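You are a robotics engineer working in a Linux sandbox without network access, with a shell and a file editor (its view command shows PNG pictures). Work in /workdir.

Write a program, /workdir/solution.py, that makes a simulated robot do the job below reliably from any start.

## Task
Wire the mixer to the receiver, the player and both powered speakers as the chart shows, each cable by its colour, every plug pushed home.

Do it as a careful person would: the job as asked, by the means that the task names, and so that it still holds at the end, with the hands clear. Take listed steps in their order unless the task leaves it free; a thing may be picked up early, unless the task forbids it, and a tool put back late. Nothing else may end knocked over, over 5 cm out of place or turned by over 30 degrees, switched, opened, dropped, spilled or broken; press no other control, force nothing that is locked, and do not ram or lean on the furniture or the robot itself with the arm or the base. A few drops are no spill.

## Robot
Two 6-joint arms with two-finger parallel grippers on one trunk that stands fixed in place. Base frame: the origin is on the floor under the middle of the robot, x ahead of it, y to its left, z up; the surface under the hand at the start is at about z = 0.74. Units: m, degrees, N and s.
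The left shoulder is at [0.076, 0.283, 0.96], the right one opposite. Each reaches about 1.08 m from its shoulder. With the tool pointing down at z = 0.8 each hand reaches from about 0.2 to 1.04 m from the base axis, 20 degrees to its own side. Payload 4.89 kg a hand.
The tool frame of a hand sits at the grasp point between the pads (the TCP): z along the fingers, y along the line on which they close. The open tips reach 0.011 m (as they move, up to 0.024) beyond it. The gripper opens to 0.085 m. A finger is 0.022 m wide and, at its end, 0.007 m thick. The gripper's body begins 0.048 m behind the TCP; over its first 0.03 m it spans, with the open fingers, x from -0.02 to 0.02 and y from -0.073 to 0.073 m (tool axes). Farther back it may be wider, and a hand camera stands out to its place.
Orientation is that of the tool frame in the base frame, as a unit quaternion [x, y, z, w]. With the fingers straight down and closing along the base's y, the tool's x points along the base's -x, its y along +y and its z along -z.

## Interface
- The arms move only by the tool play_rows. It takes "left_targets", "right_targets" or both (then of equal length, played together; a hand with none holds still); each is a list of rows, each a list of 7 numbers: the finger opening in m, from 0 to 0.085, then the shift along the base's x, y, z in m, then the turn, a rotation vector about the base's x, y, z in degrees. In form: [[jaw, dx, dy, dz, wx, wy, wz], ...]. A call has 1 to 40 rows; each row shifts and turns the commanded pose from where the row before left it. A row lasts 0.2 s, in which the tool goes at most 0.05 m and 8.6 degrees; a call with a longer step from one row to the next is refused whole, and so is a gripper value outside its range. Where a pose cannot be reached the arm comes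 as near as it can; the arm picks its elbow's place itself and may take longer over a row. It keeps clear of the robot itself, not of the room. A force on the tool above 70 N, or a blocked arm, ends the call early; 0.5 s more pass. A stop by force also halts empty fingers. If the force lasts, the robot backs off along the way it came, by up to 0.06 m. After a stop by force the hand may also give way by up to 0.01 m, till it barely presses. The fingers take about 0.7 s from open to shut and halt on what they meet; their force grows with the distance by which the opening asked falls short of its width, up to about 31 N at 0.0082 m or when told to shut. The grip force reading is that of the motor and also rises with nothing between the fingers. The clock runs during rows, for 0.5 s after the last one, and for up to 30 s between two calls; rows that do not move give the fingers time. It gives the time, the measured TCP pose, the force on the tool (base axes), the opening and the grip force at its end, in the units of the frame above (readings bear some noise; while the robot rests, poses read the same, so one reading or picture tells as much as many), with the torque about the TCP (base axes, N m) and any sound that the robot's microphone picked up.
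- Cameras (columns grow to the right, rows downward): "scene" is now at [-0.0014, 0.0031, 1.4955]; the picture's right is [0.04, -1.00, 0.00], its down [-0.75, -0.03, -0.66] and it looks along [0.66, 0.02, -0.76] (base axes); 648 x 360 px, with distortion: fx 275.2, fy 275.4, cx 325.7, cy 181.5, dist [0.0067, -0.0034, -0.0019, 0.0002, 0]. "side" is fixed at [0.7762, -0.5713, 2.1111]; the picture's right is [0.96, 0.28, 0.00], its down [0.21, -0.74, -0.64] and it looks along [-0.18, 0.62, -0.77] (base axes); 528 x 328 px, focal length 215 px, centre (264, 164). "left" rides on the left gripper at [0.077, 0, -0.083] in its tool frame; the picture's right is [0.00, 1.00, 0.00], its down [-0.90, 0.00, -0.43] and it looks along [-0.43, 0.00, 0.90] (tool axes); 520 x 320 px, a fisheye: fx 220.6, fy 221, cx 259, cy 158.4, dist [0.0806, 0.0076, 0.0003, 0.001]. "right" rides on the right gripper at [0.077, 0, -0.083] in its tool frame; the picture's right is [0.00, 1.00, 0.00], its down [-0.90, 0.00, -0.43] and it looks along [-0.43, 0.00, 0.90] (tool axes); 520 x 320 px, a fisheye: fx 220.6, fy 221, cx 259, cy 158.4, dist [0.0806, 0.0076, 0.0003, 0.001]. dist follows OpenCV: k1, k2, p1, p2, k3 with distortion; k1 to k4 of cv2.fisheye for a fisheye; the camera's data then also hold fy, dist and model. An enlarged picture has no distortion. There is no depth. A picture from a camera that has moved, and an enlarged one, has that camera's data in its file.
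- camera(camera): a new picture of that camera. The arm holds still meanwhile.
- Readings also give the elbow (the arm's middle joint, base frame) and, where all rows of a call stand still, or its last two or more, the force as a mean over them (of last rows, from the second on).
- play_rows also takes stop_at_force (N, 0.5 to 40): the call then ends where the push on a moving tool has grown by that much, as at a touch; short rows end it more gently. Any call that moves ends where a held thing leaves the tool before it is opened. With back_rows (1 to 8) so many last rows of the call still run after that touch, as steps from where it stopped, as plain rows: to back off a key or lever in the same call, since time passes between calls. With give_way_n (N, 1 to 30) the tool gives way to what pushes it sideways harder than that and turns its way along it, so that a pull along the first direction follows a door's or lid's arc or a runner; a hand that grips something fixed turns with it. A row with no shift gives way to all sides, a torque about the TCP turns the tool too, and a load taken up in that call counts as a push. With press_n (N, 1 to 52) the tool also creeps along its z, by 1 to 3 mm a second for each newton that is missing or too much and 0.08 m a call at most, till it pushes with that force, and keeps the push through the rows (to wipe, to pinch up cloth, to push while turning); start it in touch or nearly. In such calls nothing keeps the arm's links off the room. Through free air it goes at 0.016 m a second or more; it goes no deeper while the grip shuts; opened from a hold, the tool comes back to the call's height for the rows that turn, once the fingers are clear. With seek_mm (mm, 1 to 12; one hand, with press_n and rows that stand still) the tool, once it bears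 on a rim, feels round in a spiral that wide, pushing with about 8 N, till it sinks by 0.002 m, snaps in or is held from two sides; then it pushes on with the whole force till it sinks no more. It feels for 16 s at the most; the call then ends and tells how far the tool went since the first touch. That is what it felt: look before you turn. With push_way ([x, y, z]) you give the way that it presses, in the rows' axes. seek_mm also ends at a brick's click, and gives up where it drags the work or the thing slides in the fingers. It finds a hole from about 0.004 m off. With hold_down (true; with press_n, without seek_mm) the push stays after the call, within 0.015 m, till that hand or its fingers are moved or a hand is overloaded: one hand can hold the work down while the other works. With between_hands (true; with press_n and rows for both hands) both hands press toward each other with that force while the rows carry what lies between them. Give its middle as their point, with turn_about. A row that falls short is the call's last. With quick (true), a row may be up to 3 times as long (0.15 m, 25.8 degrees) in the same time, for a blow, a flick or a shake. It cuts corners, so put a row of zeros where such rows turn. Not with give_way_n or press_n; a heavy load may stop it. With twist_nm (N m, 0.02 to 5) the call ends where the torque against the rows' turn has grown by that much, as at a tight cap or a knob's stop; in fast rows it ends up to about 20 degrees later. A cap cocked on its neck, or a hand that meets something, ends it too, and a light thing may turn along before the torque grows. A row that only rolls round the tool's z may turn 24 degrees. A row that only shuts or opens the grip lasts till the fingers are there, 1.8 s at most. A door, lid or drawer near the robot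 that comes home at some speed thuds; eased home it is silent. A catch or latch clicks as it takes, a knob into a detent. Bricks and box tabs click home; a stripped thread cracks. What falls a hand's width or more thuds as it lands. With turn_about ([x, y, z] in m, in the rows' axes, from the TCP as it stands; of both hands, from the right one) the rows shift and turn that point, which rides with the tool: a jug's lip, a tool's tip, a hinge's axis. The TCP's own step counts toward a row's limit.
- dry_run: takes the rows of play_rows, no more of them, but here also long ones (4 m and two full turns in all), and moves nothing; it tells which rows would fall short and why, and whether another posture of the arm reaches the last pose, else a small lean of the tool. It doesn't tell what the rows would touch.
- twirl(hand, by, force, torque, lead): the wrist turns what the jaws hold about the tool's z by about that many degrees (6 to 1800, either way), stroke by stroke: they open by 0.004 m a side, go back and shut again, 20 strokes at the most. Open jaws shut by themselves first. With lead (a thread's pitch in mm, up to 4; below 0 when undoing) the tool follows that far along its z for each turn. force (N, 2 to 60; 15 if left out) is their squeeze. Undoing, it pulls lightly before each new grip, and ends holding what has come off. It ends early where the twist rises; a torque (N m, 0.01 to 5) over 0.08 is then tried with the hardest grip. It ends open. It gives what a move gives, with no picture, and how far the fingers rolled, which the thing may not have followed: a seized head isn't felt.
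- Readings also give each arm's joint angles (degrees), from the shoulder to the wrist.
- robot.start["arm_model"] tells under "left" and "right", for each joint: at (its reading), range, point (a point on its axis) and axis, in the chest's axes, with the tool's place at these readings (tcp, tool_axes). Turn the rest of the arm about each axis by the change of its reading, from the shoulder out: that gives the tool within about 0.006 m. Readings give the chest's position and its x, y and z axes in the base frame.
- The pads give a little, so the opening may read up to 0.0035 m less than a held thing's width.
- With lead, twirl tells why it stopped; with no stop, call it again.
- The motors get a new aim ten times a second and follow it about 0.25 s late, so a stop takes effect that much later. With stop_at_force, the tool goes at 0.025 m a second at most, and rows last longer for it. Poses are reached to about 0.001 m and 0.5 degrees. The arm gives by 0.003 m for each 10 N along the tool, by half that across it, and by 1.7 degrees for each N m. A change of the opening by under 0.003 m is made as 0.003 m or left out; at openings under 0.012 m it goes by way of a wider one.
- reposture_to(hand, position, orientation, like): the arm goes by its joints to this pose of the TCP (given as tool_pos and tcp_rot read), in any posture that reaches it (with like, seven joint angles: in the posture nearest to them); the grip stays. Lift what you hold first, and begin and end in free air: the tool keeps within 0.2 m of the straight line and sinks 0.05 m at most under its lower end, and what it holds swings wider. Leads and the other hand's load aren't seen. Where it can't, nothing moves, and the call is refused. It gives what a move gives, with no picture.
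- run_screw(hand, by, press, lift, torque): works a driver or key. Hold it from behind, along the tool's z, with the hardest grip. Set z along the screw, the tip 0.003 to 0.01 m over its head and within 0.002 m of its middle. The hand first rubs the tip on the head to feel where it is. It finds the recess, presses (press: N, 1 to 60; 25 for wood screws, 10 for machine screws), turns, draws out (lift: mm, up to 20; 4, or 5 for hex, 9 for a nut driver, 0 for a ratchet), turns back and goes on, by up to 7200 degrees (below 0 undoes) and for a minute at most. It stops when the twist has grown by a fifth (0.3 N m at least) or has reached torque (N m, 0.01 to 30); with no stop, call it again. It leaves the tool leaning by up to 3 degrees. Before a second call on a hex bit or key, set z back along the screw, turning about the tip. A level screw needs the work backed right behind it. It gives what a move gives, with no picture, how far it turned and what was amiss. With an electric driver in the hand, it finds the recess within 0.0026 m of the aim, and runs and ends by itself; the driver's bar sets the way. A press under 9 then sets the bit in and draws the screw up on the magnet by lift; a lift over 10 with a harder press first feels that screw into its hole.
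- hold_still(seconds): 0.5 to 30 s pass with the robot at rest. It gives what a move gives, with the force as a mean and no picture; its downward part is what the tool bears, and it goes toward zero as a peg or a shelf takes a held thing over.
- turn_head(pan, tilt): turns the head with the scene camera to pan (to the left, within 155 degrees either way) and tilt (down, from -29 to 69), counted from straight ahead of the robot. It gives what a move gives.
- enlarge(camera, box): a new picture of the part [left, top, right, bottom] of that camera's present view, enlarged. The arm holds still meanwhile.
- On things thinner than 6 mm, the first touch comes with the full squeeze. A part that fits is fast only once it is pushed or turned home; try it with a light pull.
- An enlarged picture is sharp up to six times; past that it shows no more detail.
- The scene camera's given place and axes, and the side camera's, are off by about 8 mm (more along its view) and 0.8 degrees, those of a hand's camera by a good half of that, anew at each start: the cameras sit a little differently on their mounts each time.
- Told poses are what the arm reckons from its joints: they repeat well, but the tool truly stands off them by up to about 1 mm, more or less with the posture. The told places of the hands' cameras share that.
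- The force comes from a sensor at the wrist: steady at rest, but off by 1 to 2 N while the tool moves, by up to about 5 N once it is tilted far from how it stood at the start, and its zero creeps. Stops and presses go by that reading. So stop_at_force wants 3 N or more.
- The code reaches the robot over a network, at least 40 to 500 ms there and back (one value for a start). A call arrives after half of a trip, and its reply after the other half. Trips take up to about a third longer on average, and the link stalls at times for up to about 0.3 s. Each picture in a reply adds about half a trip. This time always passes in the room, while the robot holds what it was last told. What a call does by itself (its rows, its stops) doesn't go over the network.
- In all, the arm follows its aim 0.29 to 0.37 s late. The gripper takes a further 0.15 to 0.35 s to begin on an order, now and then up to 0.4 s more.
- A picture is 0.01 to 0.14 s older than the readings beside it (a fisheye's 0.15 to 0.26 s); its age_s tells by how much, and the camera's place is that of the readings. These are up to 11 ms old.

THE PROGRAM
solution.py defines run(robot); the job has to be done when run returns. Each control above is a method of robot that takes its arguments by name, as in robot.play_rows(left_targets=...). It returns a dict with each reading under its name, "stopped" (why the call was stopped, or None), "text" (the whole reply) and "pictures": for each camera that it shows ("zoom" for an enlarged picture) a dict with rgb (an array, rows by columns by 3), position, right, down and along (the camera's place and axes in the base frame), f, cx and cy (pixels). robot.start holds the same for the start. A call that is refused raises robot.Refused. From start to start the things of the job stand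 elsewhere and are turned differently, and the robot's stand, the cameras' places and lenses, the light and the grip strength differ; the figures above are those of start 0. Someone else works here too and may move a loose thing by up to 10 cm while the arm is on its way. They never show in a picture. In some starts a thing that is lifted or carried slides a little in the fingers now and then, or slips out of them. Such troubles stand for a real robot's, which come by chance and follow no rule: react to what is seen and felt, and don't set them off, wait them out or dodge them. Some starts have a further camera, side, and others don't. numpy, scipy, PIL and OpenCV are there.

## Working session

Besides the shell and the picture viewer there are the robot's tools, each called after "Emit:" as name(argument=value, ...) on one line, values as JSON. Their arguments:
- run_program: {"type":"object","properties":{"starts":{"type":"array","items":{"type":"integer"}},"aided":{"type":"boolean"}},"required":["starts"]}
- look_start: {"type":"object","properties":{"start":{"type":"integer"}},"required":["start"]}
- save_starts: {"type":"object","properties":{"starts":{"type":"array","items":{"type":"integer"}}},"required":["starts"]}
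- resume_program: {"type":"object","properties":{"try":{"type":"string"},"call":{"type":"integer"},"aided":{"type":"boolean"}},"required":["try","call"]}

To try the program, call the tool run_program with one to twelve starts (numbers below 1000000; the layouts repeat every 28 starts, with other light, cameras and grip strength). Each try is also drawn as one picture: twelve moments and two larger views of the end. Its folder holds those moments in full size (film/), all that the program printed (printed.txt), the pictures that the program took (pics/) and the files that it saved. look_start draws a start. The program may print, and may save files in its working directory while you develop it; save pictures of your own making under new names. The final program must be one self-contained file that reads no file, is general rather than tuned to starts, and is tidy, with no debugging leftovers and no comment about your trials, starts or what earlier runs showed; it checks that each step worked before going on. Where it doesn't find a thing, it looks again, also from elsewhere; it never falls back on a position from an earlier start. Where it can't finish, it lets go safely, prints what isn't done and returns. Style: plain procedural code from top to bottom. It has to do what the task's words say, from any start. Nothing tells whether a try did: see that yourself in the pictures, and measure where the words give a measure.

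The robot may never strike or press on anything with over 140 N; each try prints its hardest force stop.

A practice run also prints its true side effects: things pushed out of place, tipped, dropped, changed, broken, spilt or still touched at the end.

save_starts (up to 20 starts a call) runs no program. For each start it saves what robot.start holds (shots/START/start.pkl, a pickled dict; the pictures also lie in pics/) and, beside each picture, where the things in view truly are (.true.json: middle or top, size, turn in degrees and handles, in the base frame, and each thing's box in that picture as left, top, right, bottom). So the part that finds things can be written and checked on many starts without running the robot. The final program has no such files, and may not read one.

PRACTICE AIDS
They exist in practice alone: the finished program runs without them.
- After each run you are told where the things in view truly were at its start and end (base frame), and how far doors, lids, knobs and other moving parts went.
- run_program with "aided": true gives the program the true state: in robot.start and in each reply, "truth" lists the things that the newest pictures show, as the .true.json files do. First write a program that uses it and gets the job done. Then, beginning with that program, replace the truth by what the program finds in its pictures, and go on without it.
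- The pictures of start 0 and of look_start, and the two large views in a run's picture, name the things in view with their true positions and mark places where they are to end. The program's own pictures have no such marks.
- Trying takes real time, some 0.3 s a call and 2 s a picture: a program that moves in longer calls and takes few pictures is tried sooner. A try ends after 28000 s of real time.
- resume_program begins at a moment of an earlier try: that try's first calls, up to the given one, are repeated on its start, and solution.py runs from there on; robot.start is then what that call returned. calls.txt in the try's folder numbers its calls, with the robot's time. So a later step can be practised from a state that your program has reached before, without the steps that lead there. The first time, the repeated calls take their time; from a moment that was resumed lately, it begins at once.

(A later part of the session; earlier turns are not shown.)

```bash
cd /workdir && wc src/*.py && cat build.sh && cat src/a_base.py
```

```text
  178  1030  7644 src/a_base.py
  185  1171  9792 src/b_rig.py
   74   465  3765 src/c_room.py
  296  2058 16704 src/d_plugs.py
  326  2046 16760 src/e_move.py
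  227  1708 13759 src/f_plan.py
  172  1067  8866 src/g_track.py
  343  1917 17154 src/h_work.py
 1801 11462 94444 total
cd /workdir && cat src/*.py rec.py > solution.py && python3 -c "import ast;ast.parse(open('solution.py').read())"
"""Wires the mixer to the receiver, the player and both speakers."""
import itertools
import re

import cv2
import numpy as np
from scipy import ndimage
from scipy.optimize import least_squares
from scipy.spatial import cKDTree
from scipy.spatial.transform import Rotation

HANDS = ("left", "right")
SIDE = {"left": 1.0, "right": -1.0}
OTHER = {"left": "right", "right": "left"}
AHEAD, LEFT, UP = np.eye(3)
NOTHING = np.zeros((0, 3))
TABLE_Z = 0.74


# ---------------------------------------------------------------- geometry

def unit(v):
    v = np.asarray(v, float)
    return v / np.maximum(np.linalg.norm(v, axis=-1, keepdims=True), 1e-12)


def across(v, axis):
    """The direction of what is left of v at right angles to axis."""
    v = np.asarray(v, float)
    return unit(v - np.sum(v * axis, -1, keepdims=True) * axis)


def turn(axis, degrees):
    return Rotation.from_rotvec(unit(axis) * np.radians(degrees)).as_matrix()


def angle_between(a, b):
    return np.degrees(np.arccos(np.clip(np.sum(unit(a) * unit(b), -1), -1, 1)))


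def make_pose(place, axes=np.eye(3)):
    pose = np.eye(4)
    pose[:3, :3] = axes
    pose[:3, 3] = place
    return pose


def shifted(pose, by):
    pose = np.array(pose)
    pose[..., :3, 3] += by
    return pose


def tilted(pose, point, axis, degrees):
    return shifted(make_pose(0, turn(axis, degrees)) @ shifted(pose, -point), point)


def carry(pose, points):
    """Points of a pose's own frame in the outer frame; takes a stack of poses too."""
    points = np.asarray(points, float)
    if pose.ndim == 2 or points.ndim == 1:
        return points @ np.swapaxes(pose[..., :3, :3], -1, -2) + pose[..., :3, 3]
    return points @ np.swapaxes(pose[:, :3, :3], 1, 2) + pose[:, None, :3, 3]


def step_between(a, b):
    """Shift (m) and rotation vector (degrees) that lead from pose a to pose b."""
    rotation = Rotation.from_matrix(b[:3, :3] @ a[:3, :3].T)
    return b[:3, 3] - a[:3, 3], np.degrees(rotation.as_rotvec())


def nudged(pose, change):
    """The pose shifted by change[:3] and turned about its origin by change[3:] (radians)."""
    return make_pose(pose[:3, 3] + change[:3], Rotation.from_rotvec(change[3:]).as_matrix() @ pose[:3, :3])


def side_axes(axis):
    """Two directions at right angles to axis, the first as near to up as can be."""
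    first = across(np.where(np.abs(axis[..., 2:]) > 0.98, -AHEAD, UP), axis)
    return first, np.cross(axis, first)


# ---------------------------------------------------------------- the arms

JOINTS = [0, 1, 3, 4, 5, 6]
CAMERA_MOUNT = make_pose([0.077, 0, -0.083], turn(LEFT, -25.4) @ turn(UP, 90))


def read_arm(start, hand):
    """Link lengths and joint ranges from the arm model."""
    model = start["arm_model"][hand]
    point, axis = np.array(model["point"]), np.array(model["axis"])
    tool_z = np.array(model["tool_axes"])[2]
    return {"base": point[0] + start["chest position"],
            "upper": np.linalg.norm(point[3] - point[0]),
            "fore": np.linalg.norm(point[4] - point[3]),
            "shoulder_offset": (point[1] - point[0]) @ axis[1],
            "offset": (point[5] - point[0]) @ axis[1],
            "wrist": abs((point[6] - point[5]) @ axis[5]),
            "tool": (model["tcp"] - point[5]) @ tool_z,
            "sense": -SIDE[hand],
            "range": np.array(model["range"])[JOINTS]}


def solve_arm(arm, poses):
    """Joint angles, degrees left to the nearest joint limit and link balls for a stack of tool poses."""
    x, z = poses[:, :3, 0], poses[:, :3, 2]
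    head = poses[:, :3, 3] - arm["tool"] * z
    out = head - arm["base"]
    radius = np.maximum(np.hypot(out[:, 0], out[:, 1]), 0.15)
    heading = np.arctan2(out[:, 1], out[:, 0]) - np.arcsin(arm["offset"] / radius)
    u = np.stack([np.cos(heading), np.sin(heading), 0 * heading], 1)
    n = np.cross(UP, u)
    swing = np.arcsin(np.clip(-arm["sense"] * np.sum(z * n, 1), -1, 1))
    pitch = np.arctan2(-np.sum(z * u, 1), -z[:, 2])
    link = np.cos(pitch)[:, None] * u - np.sin(pitch)[:, None] * UP
    middle = head - arm["wrist"] * link
    wrist = middle - arm["offset"] * n
    far, high = np.sum((wrist - arm["base"]) * u, 1), wrist[:, 2] - arm["base"][2]
    a, b = arm["upper"], arm["fore"]
    bend = np.arccos(np.clip((far ** 2 + high ** 2 - a * a - b * b) / (2 * a * b), -1, 1))
    lift = np.arctan2(far, high) - np.arctan2(b * np.sin(bend), a + b * np.cos(bend))
    roll = np.arctan2(arm["sense"] * np.sum(np.cross(-link, x) * z, 1), np.sum(-link * x, 1))
    angles = np.degrees(np.stack([arm["sense"] * heading, lift, bend, lift + bend - pitch,
                                  swing + np.pi / 2, roll], 1))
    low = np.maximum(arm["range"][:, 0], [-180, -180, 16, -180, 14, -180])
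    spare = np.minimum(angles - low, arm["range"][:, 1] - angles).min(1)
    elbow = arm["base"] + a * (np.sin(lift)[:, None] * u + np.cos(lift)[:, None] * UP)
    beside = arm["shoulder_offset"] * n
    balls = []
    for start, end, count, size in ((head + 0.03 * link, middle - 0.02 * link, 5, 0.06),
                                    (middle, wrist - 0.2 * arm["offset"] * n, 5, 0.06),
                                    (wrist, elbow, 8, 0.06),
                                    (elbow, elbow + 1.1 * beside, 3, 0.07),
                                    (elbow + beside, arm["base"] + beside, 6, 0.065)):
        for share in np.linspace(0, 1, count)[1:]:
            balls.append(np.c_[start + share * (end - start), np.full(len(poses), size)])
    return angles, spare, np.stack(balls, 1)


def tool_axes(arm, angles):
    """The tool's orientation at these joint angles."""
    heading, lift, bend, wrist, swing, roll = angles
    return (turn(UP, arm["sense"] * heading) @ turn(LEFT, lift + bend - wrist)
            @ turn(AHEAD, arm["sense"] * (90 - swing)) @ turn(LEFT, 180) @ turn(UP, arm["sense"] * roll))


def tip_reach(jaw):
    """How far the finger tips stand beyond the TCP at this opening."""
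    return np.sqrt(0.057 ** 2 - (jaw / 2 - 0.00625) ** 2) - 0.033


def finger_balls(jaw):
    """Balls (x, y, z, radius) of the tool frame that fill the two fingers."""
    tip, half = tip_reach(jaw), jaw / 2
    quarter = [(0.0105, half + 0.0005, tip - 0.0005, 0.0005), (0.0105, half + 0.0065, tip - 0.0005, 0.0005),
               (0.004, half + 0.0035, tip - 0.0035, 0.0035)]
    quarter += [(0.0045, half + 0.0068, tip - back, 0.0068) for back in (0.012, 0.022, 0.032)]
    return np.concatenate([np.array(quarter) * [sx, sy, 1, 1] for sx in (1, -1) for sy in (1, -1)])


def hand_balls(jaw):
    """Balls of the tool frame that fill the finger links, the gripper's body and its camera."""
    tip, half = tip_reach(jaw), jaw / 2
    quarter = [(0.007, half + 0.008, tip - 0.045, 0.01), (0.006, half + 0.024, tip - 0.049, 0.009),
               (0.007, half / 2 + 0.04, tip - 0.07, 0.01), (0.007, 0.058, tip - 0.091, 0.01),
               (0.009, half / 2 + 0.011, tip - 0.067, 0.012), (0.0, 0.024, -0.08, 0.022)]
    halves = [(0.08, 0.006, -0.093, 0.01), (0.088, 0.006, -0.103, 0.01), (0.078, 0.004, -0.107, 0.014),
              (0.054, 0.0, -0.115, 0.01), (-0.045, 0.01, -0.094, 0.012), (-0.043, 0.008, -0.112, 0.015)]
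    balls = [np.array(quarter) * [sx, sy, 1, 1] for sx in (1, -1) for sy in (1, -1)]
    balls += [np.array(halves) * [1, sy, 1, 1] for sy in (1, -1)]
    balls.append([(0, 0, z, 0.042) for z in (-0.125, -0.16, -0.195, -0.23, -0.26)])
    return np.unique(np.concatenate(balls), axis=0)


def place_balls(poses, balls):
    sizes = np.broadcast_to(balls[:, 3:], (len(poses), len(balls), 1))
    return np.concatenate([carry(poses, balls[:, :3]), sizes], -1)
```

```bash
cd /workdir && cat src/h_work.py | head -520
```

```text
# ---------------------------------------------------------------- handling plugs

def held_plug(world, hand):
    return outer_plug(tool_pose(world, hand), world["held"][hand])


def let_go(world, hand, distance):
    """Opens the fingers a little and draws the hand back."""
    width = world["held"].pop(hand)["width"]
    set_jaw(world, hand, min(max(world["reading"][hand + "_width"] + 0.008, width + 0.008, 0.018), OPEN))
    withdraw(world, hand, distance)


def check_place(world, hand, plug):
    """The plug as the hand's camera sees it now from close by, or None if it isn't there."""
    view = snapshot(world, hand, plug_middle(plug), 0.05)
    sight = across(camera_pose(world, view)[:3, 3] - plug["tip"], plug["axis"])
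    seen = match_plug(world, view, plug, sight, 0.002, 4)
    R.say('check', round(seen['quality'], 2), (seen['tip'] - plug['tip']) * 1000)  # dev
    R.dump('check', world, views=[view], plugs=[seen])  # dev
    if seen["quality"] > 0.34:
        return settled(world, seen)
    world["denied"].append(plug_middle(plug))
    return None


def reach_for(world, hand, pose, width):
    """Slides the open fingers to a grip, feeling their way; tells whether they got there."""
    fingers, rest, _ = room_at(world, hand, pose[None], width)
    if min(fingers[0], rest[0]) < -0.004:
        R.say('pick: no room', fingers, rest)  # dev
        return False
    pose = backed_off(pose, -0.002) if width == 2 * CABLE_RADIUS else shifted(pose, max(0, -fingers[0]) * UP)
    if follow(world, hand, [backed_off(pose, 0.03), pose], 0.004, stop_at_force=6):
        follow(world, hand, [backed_off(tool_pose(world, hand), 0.0006)])
    R.say('reached', (tool_pose(world, hand)[:3, 3] - pose[:3, 3]) * 1000, world['reading'][hand + '_ft_force'])  # dev
    return np.linalg.norm(tool_pose(world, hand)[:3, 3] - pose[:3, 3]) < 0.006


def pick_up(world, plan):
    """Takes a plug, or its cable, in the planned grip and lifts it a little; tells whether it is held."""
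    hand, pose, plug, by_cable = plan["hand"], plan["pose"], plan["plug"], plan["width"] == 2 * CABLE_RADIUS
    world["tried"].append(pose)
    world["jaw"][hand] = float(plan["jaw"])
    if gap_to_balls(arm_balls(world, hand, pose[None], plan["jaw"]), standing_arm(world, OTHER[hand])).min() < 0.02:
        park(world, OTHER[hand])
    if not travel(world, hand, backed_off(pose, STANDOFF)):
        R.say('pick: no travel')  # dev
        return False
    seen = plug if by_cable else check_place(world, hand, plug)
    if not seen or not reach_for(world, hand, plug_shift(plug, seen) @ pose, plan["width"]):
        R.say('pick: not reached' if seen else 'pick: not there')  # dev
        withdraw(world, hand, STANDOFF)
        return False
    set_jaw(world, hand, 0)
    R.say('shut', world['reading'][hand + '_width'], world['reading'][hand + '_grasp_force'], world['reading'][hand + '_ft_force'])  # dev
    pose = tool_pose(world, hand)
    held = world["held"][hand] = as_held({**plan, "plug": seen}, pose)
    if not by_cable:
        held.update(tip=held["tip"] * [1, 0, 1], axis=unit(held["axis"] * [1, 0, 1]))
    if is_holding(world, hand) and "socket" in plug:
        pull_out(world, hand, plug["socket"])
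    elif is_holding(world, hand):
        follow(world, hand, [shifted(backed_off(pose, 0.012), 0.02 * UP)], stop_at_force=SNAG)
    if not is_holding(world, hand):
        R.say('pick: not held', world['reading'][hand + '_width'])  # dev
        let_go(world, hand, STANDOFF)
    return hand in world["held"]


def rematch(world, view, plug, normal, shift, tilt):
    """Matches a held plug to a picture, and searches farther off if it seems to have slid."""
    near = match_plug(world, view, plug, normal, shift, tilt)
    if near["quality"] > 0.4:
        return near
    far = match_plug(world, view, match_plug(world, view, plug, normal, 0.005, 2.5 * tilt), normal, 0.001, 3)
    return far if far["quality"] > near["quality"] + 0.06 else near


def measure_held(world, hand, from_side):
    """Sees how the plug sits in the fingers, by the hand's own camera and perhaps the other one."""
    tool, plug = tool_pose(world, hand), held_plug(world, hand)
    middle, side = plug["tip"] - 0.02 * plug["axis"], tool[:3, 1]
    view = snapshot(world, hand, middle, 0.045)
    views = [view]  # dev
    seen = rematch(world, view, plug, np.cross(side, plug["axis"]), 0.002, 2)
    q = [round(seen['quality'], 2)]  # dev
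    way = side * np.sign(side @ (world["arms"][OTHER[hand]]["base"] - middle + 0.6 * UP)) + 0.3 * UP
    view = from_side and look(world, [OTHER[hand]], middle, 0.05, way, 0.28, 35)
    if view:
        views.append(view)  # dev
        sideways = rematch(world, view, seen if seen["quality"] > 0.22 else plug, side, 0.0015, 6)
        q.append(round(sideways['quality'], 2))  # dev
        seen = sideways if sideways["quality"] > 0.22 else seen
    R.say('held', '/'.join(map(str, q)), (seen['tip'] - plug['tip']) @ tool[:3, :3] * 1000, angle_between(seen['axis'], plug['axis']).round(1), world['reading'][hand + '_width'], world['reading'][hand + '_ft_force'])  # dev
    R.dump('held', world, views=views, plugs=[seen], hand=hand)  # dev
    if seen["quality"] > 0.22:
        world["held"][hand] = outer_plug(np.linalg.inv(tool), seen)
    return seen["quality"] > 0.22


def gender_in_hand(world, hand):
    """Holds the plug up in the open for the other hand's camera to see its face."""
    tip = held_plug(world, hand)["tip"]
    spot = carry(world["devices"]["mixer"], [0.03, 0.2 * np.sign(from_mixer(world, tip)[1]), 0.05])
    travel(world, hand, shifted(tool_pose(world, hand), spot - tip))
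    for rise in (0.5, 0.1):
        if is_holding(world, hand) and measure_held(world, hand, False) and not world["held"][hand].get("gender"):
            plug = held_plug(world, hand)
            world["held"][hand]["gender"] = look_at_face(world, [OTHER[hand]], plug, plug["axis"] + rise * UP)


def bring_to(world, hand, socket):
    """Carries the held plug to just before the socket; tells whether it got there."""
    held = world["held"][hand]
    poses, costs = seat_poses(world, hand, held, socket)
    costs += winding(world, hand, tool_pose(world, hand), poses)
    before = -(KIND[held["colour"]]["depth"] + 0.016) * socket_of(world, socket)[1]
    for _ in range(3):
        best = np.argmin(costs)
        if np.isfinite(costs[best]) and travel(world, hand, shifted(poses[best], before)):
            R.say('brought', socket, round(costs[best], 1), poses[best][:3, 2].round(2))  # dev
            return True
        R.say('bring failed', round(costs[best], 1), is_holding(world, hand))  # dev
        costs[angle_between(poses[:, :3, 1], poses[best, :3, 1]) < 20] = np.inf
    return False


def line_up(world, hand, socket):
    """Measures the held plug and returns the tool pose that puts it home, or None if there is no room for that."""
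    home = seated_plug(world, world["held"][hand]["colour"], socket)
    for again in (True, False):
        if not (is_holding(world, hand) and measure_held(world, hand, True)):
            break
        pose = plug_shift(held_plug(world, hand), home) @ tool_pose(world, hand)
        fingers, rest, _ = room_at(world, hand, pose[None], world["reading"][hand + "_width"])
        if fingers[0] > -0.003 and rest[0] > 0:
            return pose
        R.say('push: no room', fingers, rest)  # dev
        if not (again and bring_to(world, hand, socket)):
            break
    return None


def pull_out(world, hand, socket):
    """Draws the held plug straight out of the socket."""
    mouth, way = socket_of(world, socket)
    heard = set(world["heard"])
    inside = (held_plug(world, hand)["tip"] - mouth) @ way
    follow(world, hand, [shifted(tool_pose(world, hand), -(inside + 0.016) * way)], 0.005)
    world["heard"] = heard


def push_home(world, hand, socket):
    """Feels the held plug into the socket and pushes, rocking it if it jams, until it snaps; tells whether it did."""
    colour = world["held"][hand]["colour"]
    home, depth = seated_plug(world, colour, socket), KIND[colour]["depth"]
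    mouth, way = socket_of(world, socket)
    for force, lean in ((22, 1), (26, 1.5), (30, 0.25)):
        pose = line_up(world, hand, socket)
        if pose is None:
            return False
        world["tried"].append(pose)
        leaning = tilted(pose, home["tip"], pose[:3, 1], lean * KIND[colour]["cocking"])
        start = leaning if room_at(world, hand, leaning[None], world["jaw"][hand])[1][0] > 0 else pose
        approach = [shifted(start, -(depth + gap) * way) for gap in (0.009, 0.003)]
        if follow(world, hand, approach, stop_at_force=SNAG):
            world["tried"] += [pose] * 3
            pull_out(world, hand, socket)
            bring_to(world, hand, socket)
            continue
        world["heard"].discard("snap")
        world["pushed"][socket] = colour
        play(world, hand, np.zeros((3, 6)), press_n=force, seek_mm=4, push_way=way.tolist())
        R.say('pushed', force, ((held_plug(world, hand)['tip'] - home['tip']) * 1000).round(1), (step_between(pose, tool_pose(world, hand))[1] @ pose[:3, 1]).round(1), world['reading'][hand + '_ft_force'])  # dev
        plug = held_plug(world, hand)
        if "snap" not in world["heard"] and is_holding(world, hand) and (plug["tip"] - mouth) @ way > 0.005:
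            straight = plug_shift(plug, {**plug, "axis": way}) @ tool_pose(world, hand)
            rocking = [tilted(straight, mouth, turn(way, k) @ pose[:3, 1], 2.5) for k in range(0, 720, 45)]
            follow(world, hand, [straight, *rocking, straight], press_n=force, push_way=way.tolist())
            R.say('rocked', ((held_plug(world, hand)['tip'] - home['tip']) * 1000).round(1), world['reading'][hand + '_ft_force'])  # dev
        if "snap" in world["heard"]:
            world["seated"][socket] = home
            return True
        if is_holding(world, hand):
            pull_out(world, hand, socket)
        if not is_holding(world, hand):
            world["heard"].add("pop")
    return False


def hoist(world, plug, place):
    """How high over a place to bring a plug first: enough to draw up an unseen one, as far as its cable allows."""
    if "lead" not in plug:
        return 0.02
    heights = np.arange(0.03, max(CABLE_LENGTH[plug["colour"]] - plug["lead"], 0) + 0.08, 0.01)
    for anchor in anchors(world, plug["colour"]):
        heights = heights[np.linalg.norm(place + heights[:, None] * UP - anchor, axis=1) < 0.85 * plug["lead"]]
    return max(heights, default=0.05)


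def lay_down(world, hand):
    """Lays the held plug where it is easy to take to its socket, or failing that straight down, and lets go."""
    plug = held_plug(world, hand)
    world["shifts"].append((plug["colour"], plug["width"]))
    if is_holding(world, hand):
        places = resting_places(world, plug, next_socket(world, plug["colour"]))
        poses, costs = rest_poses(world, hand, tool_pose(world, hand), world["held"][hand], places)
        for _ in range(3):
            best = np.argmin(costs)
            over = shifted(poses[best], hoist(world, plug, poses[best, :3, 3]) * UP)
            if np.isfinite(costs[best]) and travel(world, hand, over):
                follow(world, hand, [poses[best]], stop_at_force=6)
                break
            costs[np.linalg.norm(poses[:, :3, 3] - poses[best, :3, 3], axis=1) < 0.05] = np.inf
        else:
            lower(world, hand)
    plug = held_plug(world, hand)
    R.say('laid', rig(world, plug['tip']), plug['axis'].round(2), is_holding(world, hand))  # dev
    let_go(world, hand, 0.07)
    forget(world, plug["colour"], np.r_[plug_tail(plug)[:2], table_height(world)])


def lower(world, hand):
    """Lowers what the hand holds until it touches something."""
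    if is_holding(world, hand):
        height = held_plug(world, hand)["tip"][2] - table_height(world)
        follow(world, hand, [shifted(tool_pose(world, hand), -max(height - 0.01, 0) * UP)], stop_at_force=5)


# ---------------------------------------------------------------- the job

def cheapest(plans):
    return min(plans, key=lambda plan: plan["cost"], default={"cost": np.inf})


def choose_plan(world, plugs):
    """The best next step with a cable: a grip to plug one end in, or else to move one to a better place."""
    colour = plugs[0]["colour"]
    # The order matters most on the white cable, whose second end has to cross the mixer.
    eagerness = 30 if colour == "white" and world["tries"][colour] < 6 else 2

    def ranked(plans, sockets):
        late = eagerness * (next_socket(world, colour) not in sockets)
        return [{**plan, "cost": plan["cost"] + late, "sockets": sockets} for plan in plans]

    plans = []
    for plug in plugs:
        sockets = sockets_for(world, plug)
        for choice in ([sockets] if KIND[colour] is XLR else [[socket] for socket in sockets]) * ("quality" in plug):
            plans += ranked(plans_to_seat(world, plug, choice), choice)
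    R.say('direct', round(cheapest(plans)['cost'], 1))  # dev
    if cheapest(plans)["cost"] > 11:
        for plug in plugs:
            sockets = sockets_for(world, plug)
            plans += ranked(plans_to_shift(world, plug, next_socket(world, colour)), sockets)
    if cheapest(plans)["cost"] > 25:
        for plug in unseen_plug(world, colour):
            plans += ranked(plans_to_shift(world, plug, next_socket(world, colour)), open_sockets(world, colour))
    return cheapest(plans)


def work_on(world, colour):
    """One go at a cable: plugs one of its ends in, or moves one to where that can be done."""
    world["tries"][colour] += 1
    plugs = locate(world, colour)
    if not plugs:
        R.say('NOT FOUND', colour)  # dev
        world["tries"][colour] += 2
        return
    if KIND[colour] is XLR and len(sockets_for(world, plugs[0])) > 1:
        tell_genders(world, plugs)
    plan = choose_plan(world, plugs)
    R.plan(world, plan)  # dev
    if not np.isfinite(plan["cost"]) or not pick_up(world, plan):
        return
    hand, sockets = plan["hand"], plan["sockets"]
    if plan["seat"] and len(sockets) > 1:
        gender_in_hand(world, hand)
        sockets = sockets_for(world, world["held"][hand])
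        plan["seat"] = len(sockets) == 1 and sockets != ["left INPUT"]
    if plan["seat"] and bring_to(world, hand, sockets[0]) and push_home(world, hand, sockets[0]):
        R.say('SEATED', sockets[0])  # dev
        let_go(world, hand, 0.16)
        world["shifts"].clear()
        tail = plug_tail(world["seated"][sockets[0]])
        forget(world, colour, tail + 0.08 * unit(plan["plug"]["tip"] - tail))
    else:
        lay_down(world, hand)


def clear_channel(world):
    """Takes the speakers' plugs out from between mixer and receiver before other cables span that gap."""
    for _ in range(4):
        survey_cables(world, carry(world["devices"]["mixer"], [0.04, -0.17, -0.03]))
        plans = []
        for colour in ("white", "orange"):
            for plug in world["plugs"].get(colour, []):
                x, y, _ = from_mixer(world, plug["tip"])
                if x > 0.03 and abs(y) < 0.115:
                    plans += plans_to_shift(world, plug, next_socket(world, colour))
        plan = cheapest(plans)
        if not np.isfinite(plan["cost"]):
            return
        R.plan(world, plan)  # dev
        if pick_up(world, plan):
            lay_down(world, plan["hand"])


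def wire_up(world):
    """Works through the cables in rounds, with a look at all sockets after each round and whenever a plug pops."""
    clear_channel(world)
    for limit in (7, 12, 17):
        while todo := [colour for colour in WIRING if open_sockets(world, colour) and world["tries"][colour] < limit]:
            if world['reading']['time_s'] > R.limit: break  # dev
            work_on(world, todo[0])
            if "pop" in world["heard"]:
                review_sockets(world, 0.0025)
        review_sockets(world, 0.006)
        if world['reading']['time_s'] > R.limit: break  # dev
        if not any(open_sockets(world, colour) for colour in WIRING):
            break


def run(robot):
    start = robot.start
    world = {"robot": robot, "reading": start, "heard": set(), "jaw": dict.fromkeys(HANDS, OPEN),
             "arms": {hand: read_arm(start, hand) for hand in HANDS},
             "lenses": {hand: read_view(start["pictures"][hand], hand, None) for hand in HANDS},
             "mount": dict.fromkeys(HANDS, CAMERA_MOUNT), "gains": {}, "devices": {},
             "views": [], "cables": {}, "plugs": {}, "last seen": {}, "held": {}, "pushed": {}, "stuck": {}, "seated": {},
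             "tries": dict.fromkeys(WIRING, 0), "tried": [], "shifts": [], "denied": []}
    R.world = world  # dev
    if not find_mixer(world) or survey_equipment(world):
        print("The equipment wasn't found; nothing is wired.")
        return
    wire_up(world)
    for hand in HANDS:
        park(world, hand)
    missing = [f"{colour} cable to {socket}" for colour in WIRING for socket in open_sockets(world, colour)]
    print("Not done: " + ", ".join(missing) if missing else "All ten plugs are home.")
```

```bash
cd /workdir && cat src/b_rig.py src/c_room.py
```

```text
# ---------------------------------------------------------------- the equipment

# What the chart shows: for each cable its output socket and its input socket.
WIRING = {"purple": ("LINE OUT", "LINE 3"), "green": ("OUT B", "MIC 2"), "yellow": ("OUT A", "MIC 1"),
          "white": ("OUT L", "left INPUT"), "orange": ("OUT R", "right INPUT")}
CABLE_LENGTH = {"purple": 0.41, "green": 0.41, "yellow": 0.41, "white": 0.55, "orange": 0.47}

MIXER_HEIGHT = 0.049

# Round marks as inner radius, outer radius and radius of the dark ground about the bright ring.
RINGS = {"xlr": (0.0088, 0.0112, 0.0135), "jack": (0.0037, 0.007, 0.01), "hole": (0.0037, 0.007, 0.0065),
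         "knob": (0.0, 0.0055, 0.008), "dial": (0.0, 0.0095, 0.013)}

# Each device: where to look for it from the mixer, the way its panel faces, its marks and its boxes.
SPEAKER_BOXES = [((0.001, -0.125, -0.105), (0.2, 0.065, 0.265)), ((-0.024, -0.016, 0.068), (0.0, 0.016, 0.1)),
                 ((-0.012, -0.072, 0.068), (0.0, -0.048, 0.1))]
DEVICES = {
    "mixer": {"near": (0, 0, 0), "faces": UP,
              "marks": {"MIC 1": ("xlr", (0, 0.1, 0)), "MIC 2": ("xlr", (0, 0.06, 0)),
                        "LINE 3": ("jack", (0, 0.02, -0.0023)), "LINE 4": ("jack", (0, -0.02, -0.0023)),
                        "OUT L": ("xlr", (0, -0.06, 0)), "OUT R": ("xlr", (0, -0.1, 0)),
                        **{f"knob {k}": ("knob", (-0.05, 0.1 - 0.04 * k, 0.01)) for k in range(6)}},
              "boxes": [((-0.123, -0.122, -0.05), (0.041, 0.122, -0.003)),
                        ((-0.013, -0.113, -0.01), (0.013, 0.113, -0.001))]},
    "receiver": {"near": (0.145, -0.003, 0.01), "faces": -AHEAD,
                 "marks": {"OUT A": ("xlr", (0, 0.05, 0)), "OUT B": ("xlr", (0, 0, 0))},
                 "boxes": [((0.001, -0.121, -0.06), (0.14, 0.079, 0.035)), ((0.105, -0.121, 0), (0.14, 0.079, 0.2))]},
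    "player": {"near": (0.147, -0.083, 0.063), "faces": -AHEAD,
               "marks": {"LINE OUT": ("hole", (0, 0, 0)), "PHONES": ("hole", (0, 0.042, 0))},
               "boxes": [((0.001, -0.028, -0.02), (0.1, 0.138, 0.026))]},
    "left speaker": {"near": (0.2, 0.325, 0.056), "faces": -AHEAD, "boxes": SPEAKER_BOXES,
                     "marks": {"left INPUT": ("xlr", (0, 0, 0)), "left LINK": ("xlr", (0, -0.06, 0))}},
    "right speaker": {"near": (0.2, -0.325, 0.056), "faces": -AHEAD, "boxes": SPEAKER_BOXES,
                      "marks": {"right INPUT": ("xlr", (0, 0, 0)), "right LINK": ("xlr", (0, -0.06, 0))}},
}
MIXER_CONTROLS = np.array([(x, 0.1 - 0.04 * k, 0.003) for x in (-0.05, -0.1, -0.109) for k in range(6)])
HOME_OF = {mark: name for name, device in DEVICES.items() for mark in device["marks"]}


def device_pose(world, name):
    """Where the device was seen, or else where to look for it."""
    if name in world["devices"]:
        return world["devices"][name]
    return world["devices"]["mixer"] @ make_pose(DEVICES[name]["near"])


def table_height(world):
    return world["devices"]["mixer"][2, 3] - MIXER_HEIGHT


def from_mixer(world, points):
    return carry(np.linalg.inv(world["devices"]["mixer"]), points)


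def socket_of(world, name):
    """The middle of a socket's mouth and the way into it."""
    device, pose = DEVICES[HOME_OF[name]], device_pose(world, HOME_OF[name])
    return carry(pose, device["marks"][name][1]), -pose[:3, :3] @ device["faces"]


# ---------------------------------------------------------------- pictures

def read_view(picture, hand, tool):
    """A hand camera's picture with its lens data and the tool pose that it was taken from."""
    return {"rgb": np.asarray(picture["rgb"], np.float32), "hand": hand, "tool": tool,
            "focal": np.array([picture["f"], picture.get("fy", picture["f"])]),
            "centre": np.array([picture["cx"], picture["cy"]]) - 0.5,
            "fisheye": picture["dist"] if picture.get("model") == "fisheye" else None}


def camera_pose(world, view):
    return view["tool"] @ world["mount"][view["hand"]]


def to_pixels(view, local):
    """Pixel places of points given in the camera's frame."""
    if view["fisheye"] is None:
        scale = 1 / np.maximum(local[..., 2], 1e-6)
    else:
        radius = np.hypot(local[..., 0], local[..., 1]) + 1e-9
        angle = np.arctan2(radius, local[..., 2])
        scale = angle * np.polyval([*view["fisheye"][::-1], 1], angle ** 2) / radius
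    return view["centre"] + view["focal"] * local[..., :2] * scale[..., None]


def project(world, view, points):
    return to_pixels(view, carry(np.linalg.inv(camera_pose(world, view)), points))


def sample(image, pixels):
    """The image's values at a two-dimensional array of pixel places; zero outside it."""
    return cv2.remap(image, np.clip(pixels, -9, 9999).astype(np.float32), None, cv2.INTER_LINEAR)


def plane_grid(middle, first, second, half, pitch):
    """A square of points; the rows run along first, the columns along second."""
    steps = np.arange(-round(half / pitch), round(half / pitch) + 1) * pitch
    return middle + steps[:, None, None] * first + steps[None, :, None] * second


def ring_template(kind, pitch):
    inner, outer, ground = RINGS[kind]
    radius = np.linalg.norm(plane_grid(0, AHEAD, LEFT, ground, pitch), axis=-1)
    bright = np.clip((outer - radius) / pitch / 2 + 0.5, 0, 1)
    if inner:
        bright *= np.clip((radius - inner) / pitch / 2 + 0.5, 0, 1)
    return bright.astype(np.float32), ((radius <= ground) & (radius >= inner - 0.003)).astype(np.float32)


def peak_of(score):
    """Row and column of the highest value, to a fraction of a cell."""
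    row, column = np.unravel_index(np.argmax(score), score.shape)
    rows, columns = np.indices(score.shape)
    weight = np.maximum(score - 0.85 * score.max(), 0) * (np.hypot(rows - row, columns - column) < 4) + 1e-12
    return np.array([np.average(rows, weights=weight), np.average(columns, weights=weight)])


def find_marks(world, view, name, reach):
    """Sightings (device, mark, view, ray) of a device's marks within reach of where they are expected."""
    device, pose, pitch = DEVICES[name], device_pose(world, name), 0.0005
    first, second = side_axes(pose[:3, :3] @ device["faces"])
    bright = np.sqrt(view["rgb"].max(-1))
    scores = {}
    for mark, (kind, place) in device["marks"].items():
        template, mask = ring_template(kind, pitch)
        half = (round(reach / pitch) + len(template) // 2) * pitch
        patch = sample(bright, project(world, view, plane_grid(carry(pose, place), first, second, half, pitch)))
        score = cv2.matchTemplate(patch, template, cv2.TM_CCOEFF_NORMED, mask=mask)
        scores[mark] = np.where(np.abs(score) <= 1, score, 0).astype(np.float32)
    spread = 2 * round(reach / pitch / 5) + 5
    together = sum(cv2.dilate(score, np.ones((spread, spread))) + 0.1 * score for score in scores.values())
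    row, column = np.unravel_index(np.argmax(together), together.shape)
    rows, columns = np.indices(together.shape)
    sightings = []
    for mark, score in scores.items():
        score = score * (np.hypot(rows - row, columns - column) < spread)
        if score.max() > (0.62 if device["marks"][mark][0] == "xlr" else 0.8):
            a, b = (peak_of(score) - len(score) // 2) * pitch
            point = carry(pose, device["marks"][mark][1]) + a * first + b * second
            sightings.append((name, mark, view, unit(carry(np.linalg.inv(camera_pose(world, view)), point))))
    return sightings if len(sightings) >= max(2, len(scores) // 2) else []


def adjust(world, sightings):
    """Fits the cameras' mounts and the devices' places to all sightings; returns the usual miss in m."""
    names = sorted({sighting[0] for sighting in sightings})
    poses = [device_pose(world, name) for name in names]
    device = [names.index(name) for name, _, _, _ in sightings]
    camera = [HANDS.index(view["hand"]) for _, _, view, _ in sightings]
    places = np.array([[*DEVICES[name]["marks"][mark][1], 1] for name, mark, _, _ in sightings])
    tools = np.array([view["tool"] for _, _, view, _ in sightings])
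    rays = np.array([ray for _, _, _, ray in sightings])
    doubt = np.array([0.005, 0.005, 0.008, 0.008, 0.008, 0.008] * 2 + [0.05, 0.05, 0.05, 0.02] * len(names))

    def unpack(x):
        x = x * doubt
        mounts = [CAMERA_MOUNT @ nudged(np.eye(4), change) for change in x[:12].reshape(2, 6)]
        devices = [nudged(pose, np.r_[c[:3], 0, 0, c[3]]) for pose, c in zip(poses, x[12:].reshape(-1, 4))]
        return np.array(mounts), np.array(devices)

    def misses(x):
        mounts, devices = unpack(x)
        local = np.linalg.inv(tools @ mounts[camera]) @ devices[device] @ places[:, :, None]
        return np.cross(local[:, :3, 0], rays)

    best = least_squares(lambda x: np.r_[misses(x).ravel() / 0.0005, x], np.zeros(len(doubt)), loss="soft_l1").x
    mounts, devices = unpack(best)
    world["mount"] = dict(zip(HANDS, mounts))
    world["devices"].update(zip(names, devices))
    return np.median(np.linalg.norm(misses(best), axis=1))


def balance_colours(world, sightings):
    """Sets each camera's colour gains so that the mixer's white knobs and jack rings come out grey."""
    for hand in HANDS:
        whites = []
        for name, mark, view, _ in sightings:
            if view["hand"] == hand and mark in ("knob 4", "knob 5", "LINE 3", "LINE 4"):
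                grid = plane_grid(socket_of(world, mark)[0], AHEAD, LEFT, 0.005, 0.0005)
                pixels = sample(view["rgb"], project(world, view, grid)).reshape(-1, 3)
                pixels = pixels[pixels.sum(1) >= np.median(pixels.sum(1))]
                whites.append(pixels[pixels.max(1) <= max(245, pixels.max(1).min())].mean(0))
        world["gains"][hand] = 1 / np.median([white / white.mean() for white in whites], 0)


# ---------------------------------------------------------------- free space

def solid_boxes(world):
    """Lower and upper corners, in the mixer's frame, of the table, the chart and the devices."""
    boxes = [((-0.2, -0.9, -0.8), (0.6, 0.9, -MIXER_HEIGHT)), ((0.34, -0.3, -0.1), (0.6, 0.3, 0.42))]
    for name, device in DEVICES.items():
        place = from_mixer(world, device_pose(world, name)[:3, 3])
        boxes += [place + box for box in np.array(device["boxes"])]
    return np.array(boxes, np.float32)


def gap_to_solids(world, balls, table=True):
    """The distance from each ball (x, y, z, radius) to the nearest solid; below zero inside one."""
    x, y, z = np.moveaxis(from_mixer(world, balls[..., :3]), -1, 0).astype(np.float32, order="C")
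    gap = np.full(x.shape, 9, np.float32)
    for low, high in solid_boxes(world)[0 if table else 1:]:
        a, b, c = (np.maximum(low[k] - v, v - high[k]) for k, v in enumerate((x, y, z)))
        outside = np.sqrt(np.maximum(a, 0) ** 2 + np.maximum(b, 0) ** 2 + np.maximum(c, 0) ** 2)
        gap = np.minimum(gap, outside + np.minimum(np.maximum(np.maximum(a, b), c), 0))
    return gap - balls[..., 3]


def gap_to_balls(balls, others):
    """The distance from each ball to the nearest of the others."""
    if not len(others):
        return np.full(balls.shape[:-1], 9.0)
    distance, nearest = cKDTree(others[:, :3]).query(balls[..., :3], distance_upper_bound=0.2)
    return np.minimum(distance, 9) - np.r_[others[:, 3], 0][nearest] - balls[..., 3]


def as_balls(points, radius):
    return np.concatenate([points, np.broadcast_to(radius, points.shape[:-1])[..., None]], -1)


def fixed_balls(world):
    """Balls that fill the mixer's knobs and faders, the plugs that are home and the stiff start of their cables."""
    controls, plugs = as_balls(carry(world["devices"]["mixer"], MIXER_CONTROLS), 0.009), world["seated"].values()
    stubs = [as_balls(plug_tail(plug) - np.outer([0.004, 0.01, 0.016], plug["axis"]), 0.0035) for plug in plugs]
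    return np.concatenate([controls, plug_balls(plugs), *stubs])


def arm_balls(world, hand, poses, jaw):
    """Balls that fill an arm and its hand at each of a stack of tool poses."""
    own = np.concatenate([finger_balls(jaw), hand_balls(jaw)])
    return np.concatenate([place_balls(poses, own), solve_arm(world["arms"][hand], poses)[2]], 1)


def line_is_free(world, eyes, points, balls):
    """Whether no solid and none of the balls stands between the eyes and the points."""
    start = from_mixer(world, eyes)
    way = from_mixer(world, points) - start + 1e-9
    free = np.ones(way.shape[:-1], bool)
    for low, high in solid_boxes(world):
        a, b = (low + 0.002 - start) / way, (high - 0.002 - start) / way
        free &= np.maximum(np.minimum(a, b).max(-1), 0) > np.minimum(np.maximum(a, b).min(-1), 1)
    for middle, radius in zip(from_mixer(world, balls[:, :3]), balls[:, 3]):
        share = np.clip(np.sum((middle - start) * way, -1) / np.sum(way * way, -1), 0, 1)
        free &= np.linalg.norm(start + share[..., None] * way - middle, axis=-1) > radius
    return free


def in_sight(world, view, points):
    """Whether the points lie in the picture, hidden neither by a device nor by an arm."""
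    eye, pixels = camera_pose(world, view)[:3, 3], project(world, view, points)
    inside = np.all((pixels > 1) & (pixels < np.array(view["rgb"].shape[1::-1]) - 2), -1)
    balls = view["arms"][np.linalg.norm(view["arms"][:, :3] - eye, axis=1) > 0.045]
    return inside & line_is_free(world, eye, points, balls)


def times_shown(world, points):
    """In how many pictures of the last look at the cables each point is in sight."""
    return np.sum([in_sight(world, view, points) for view in world["views"]], 0)
```

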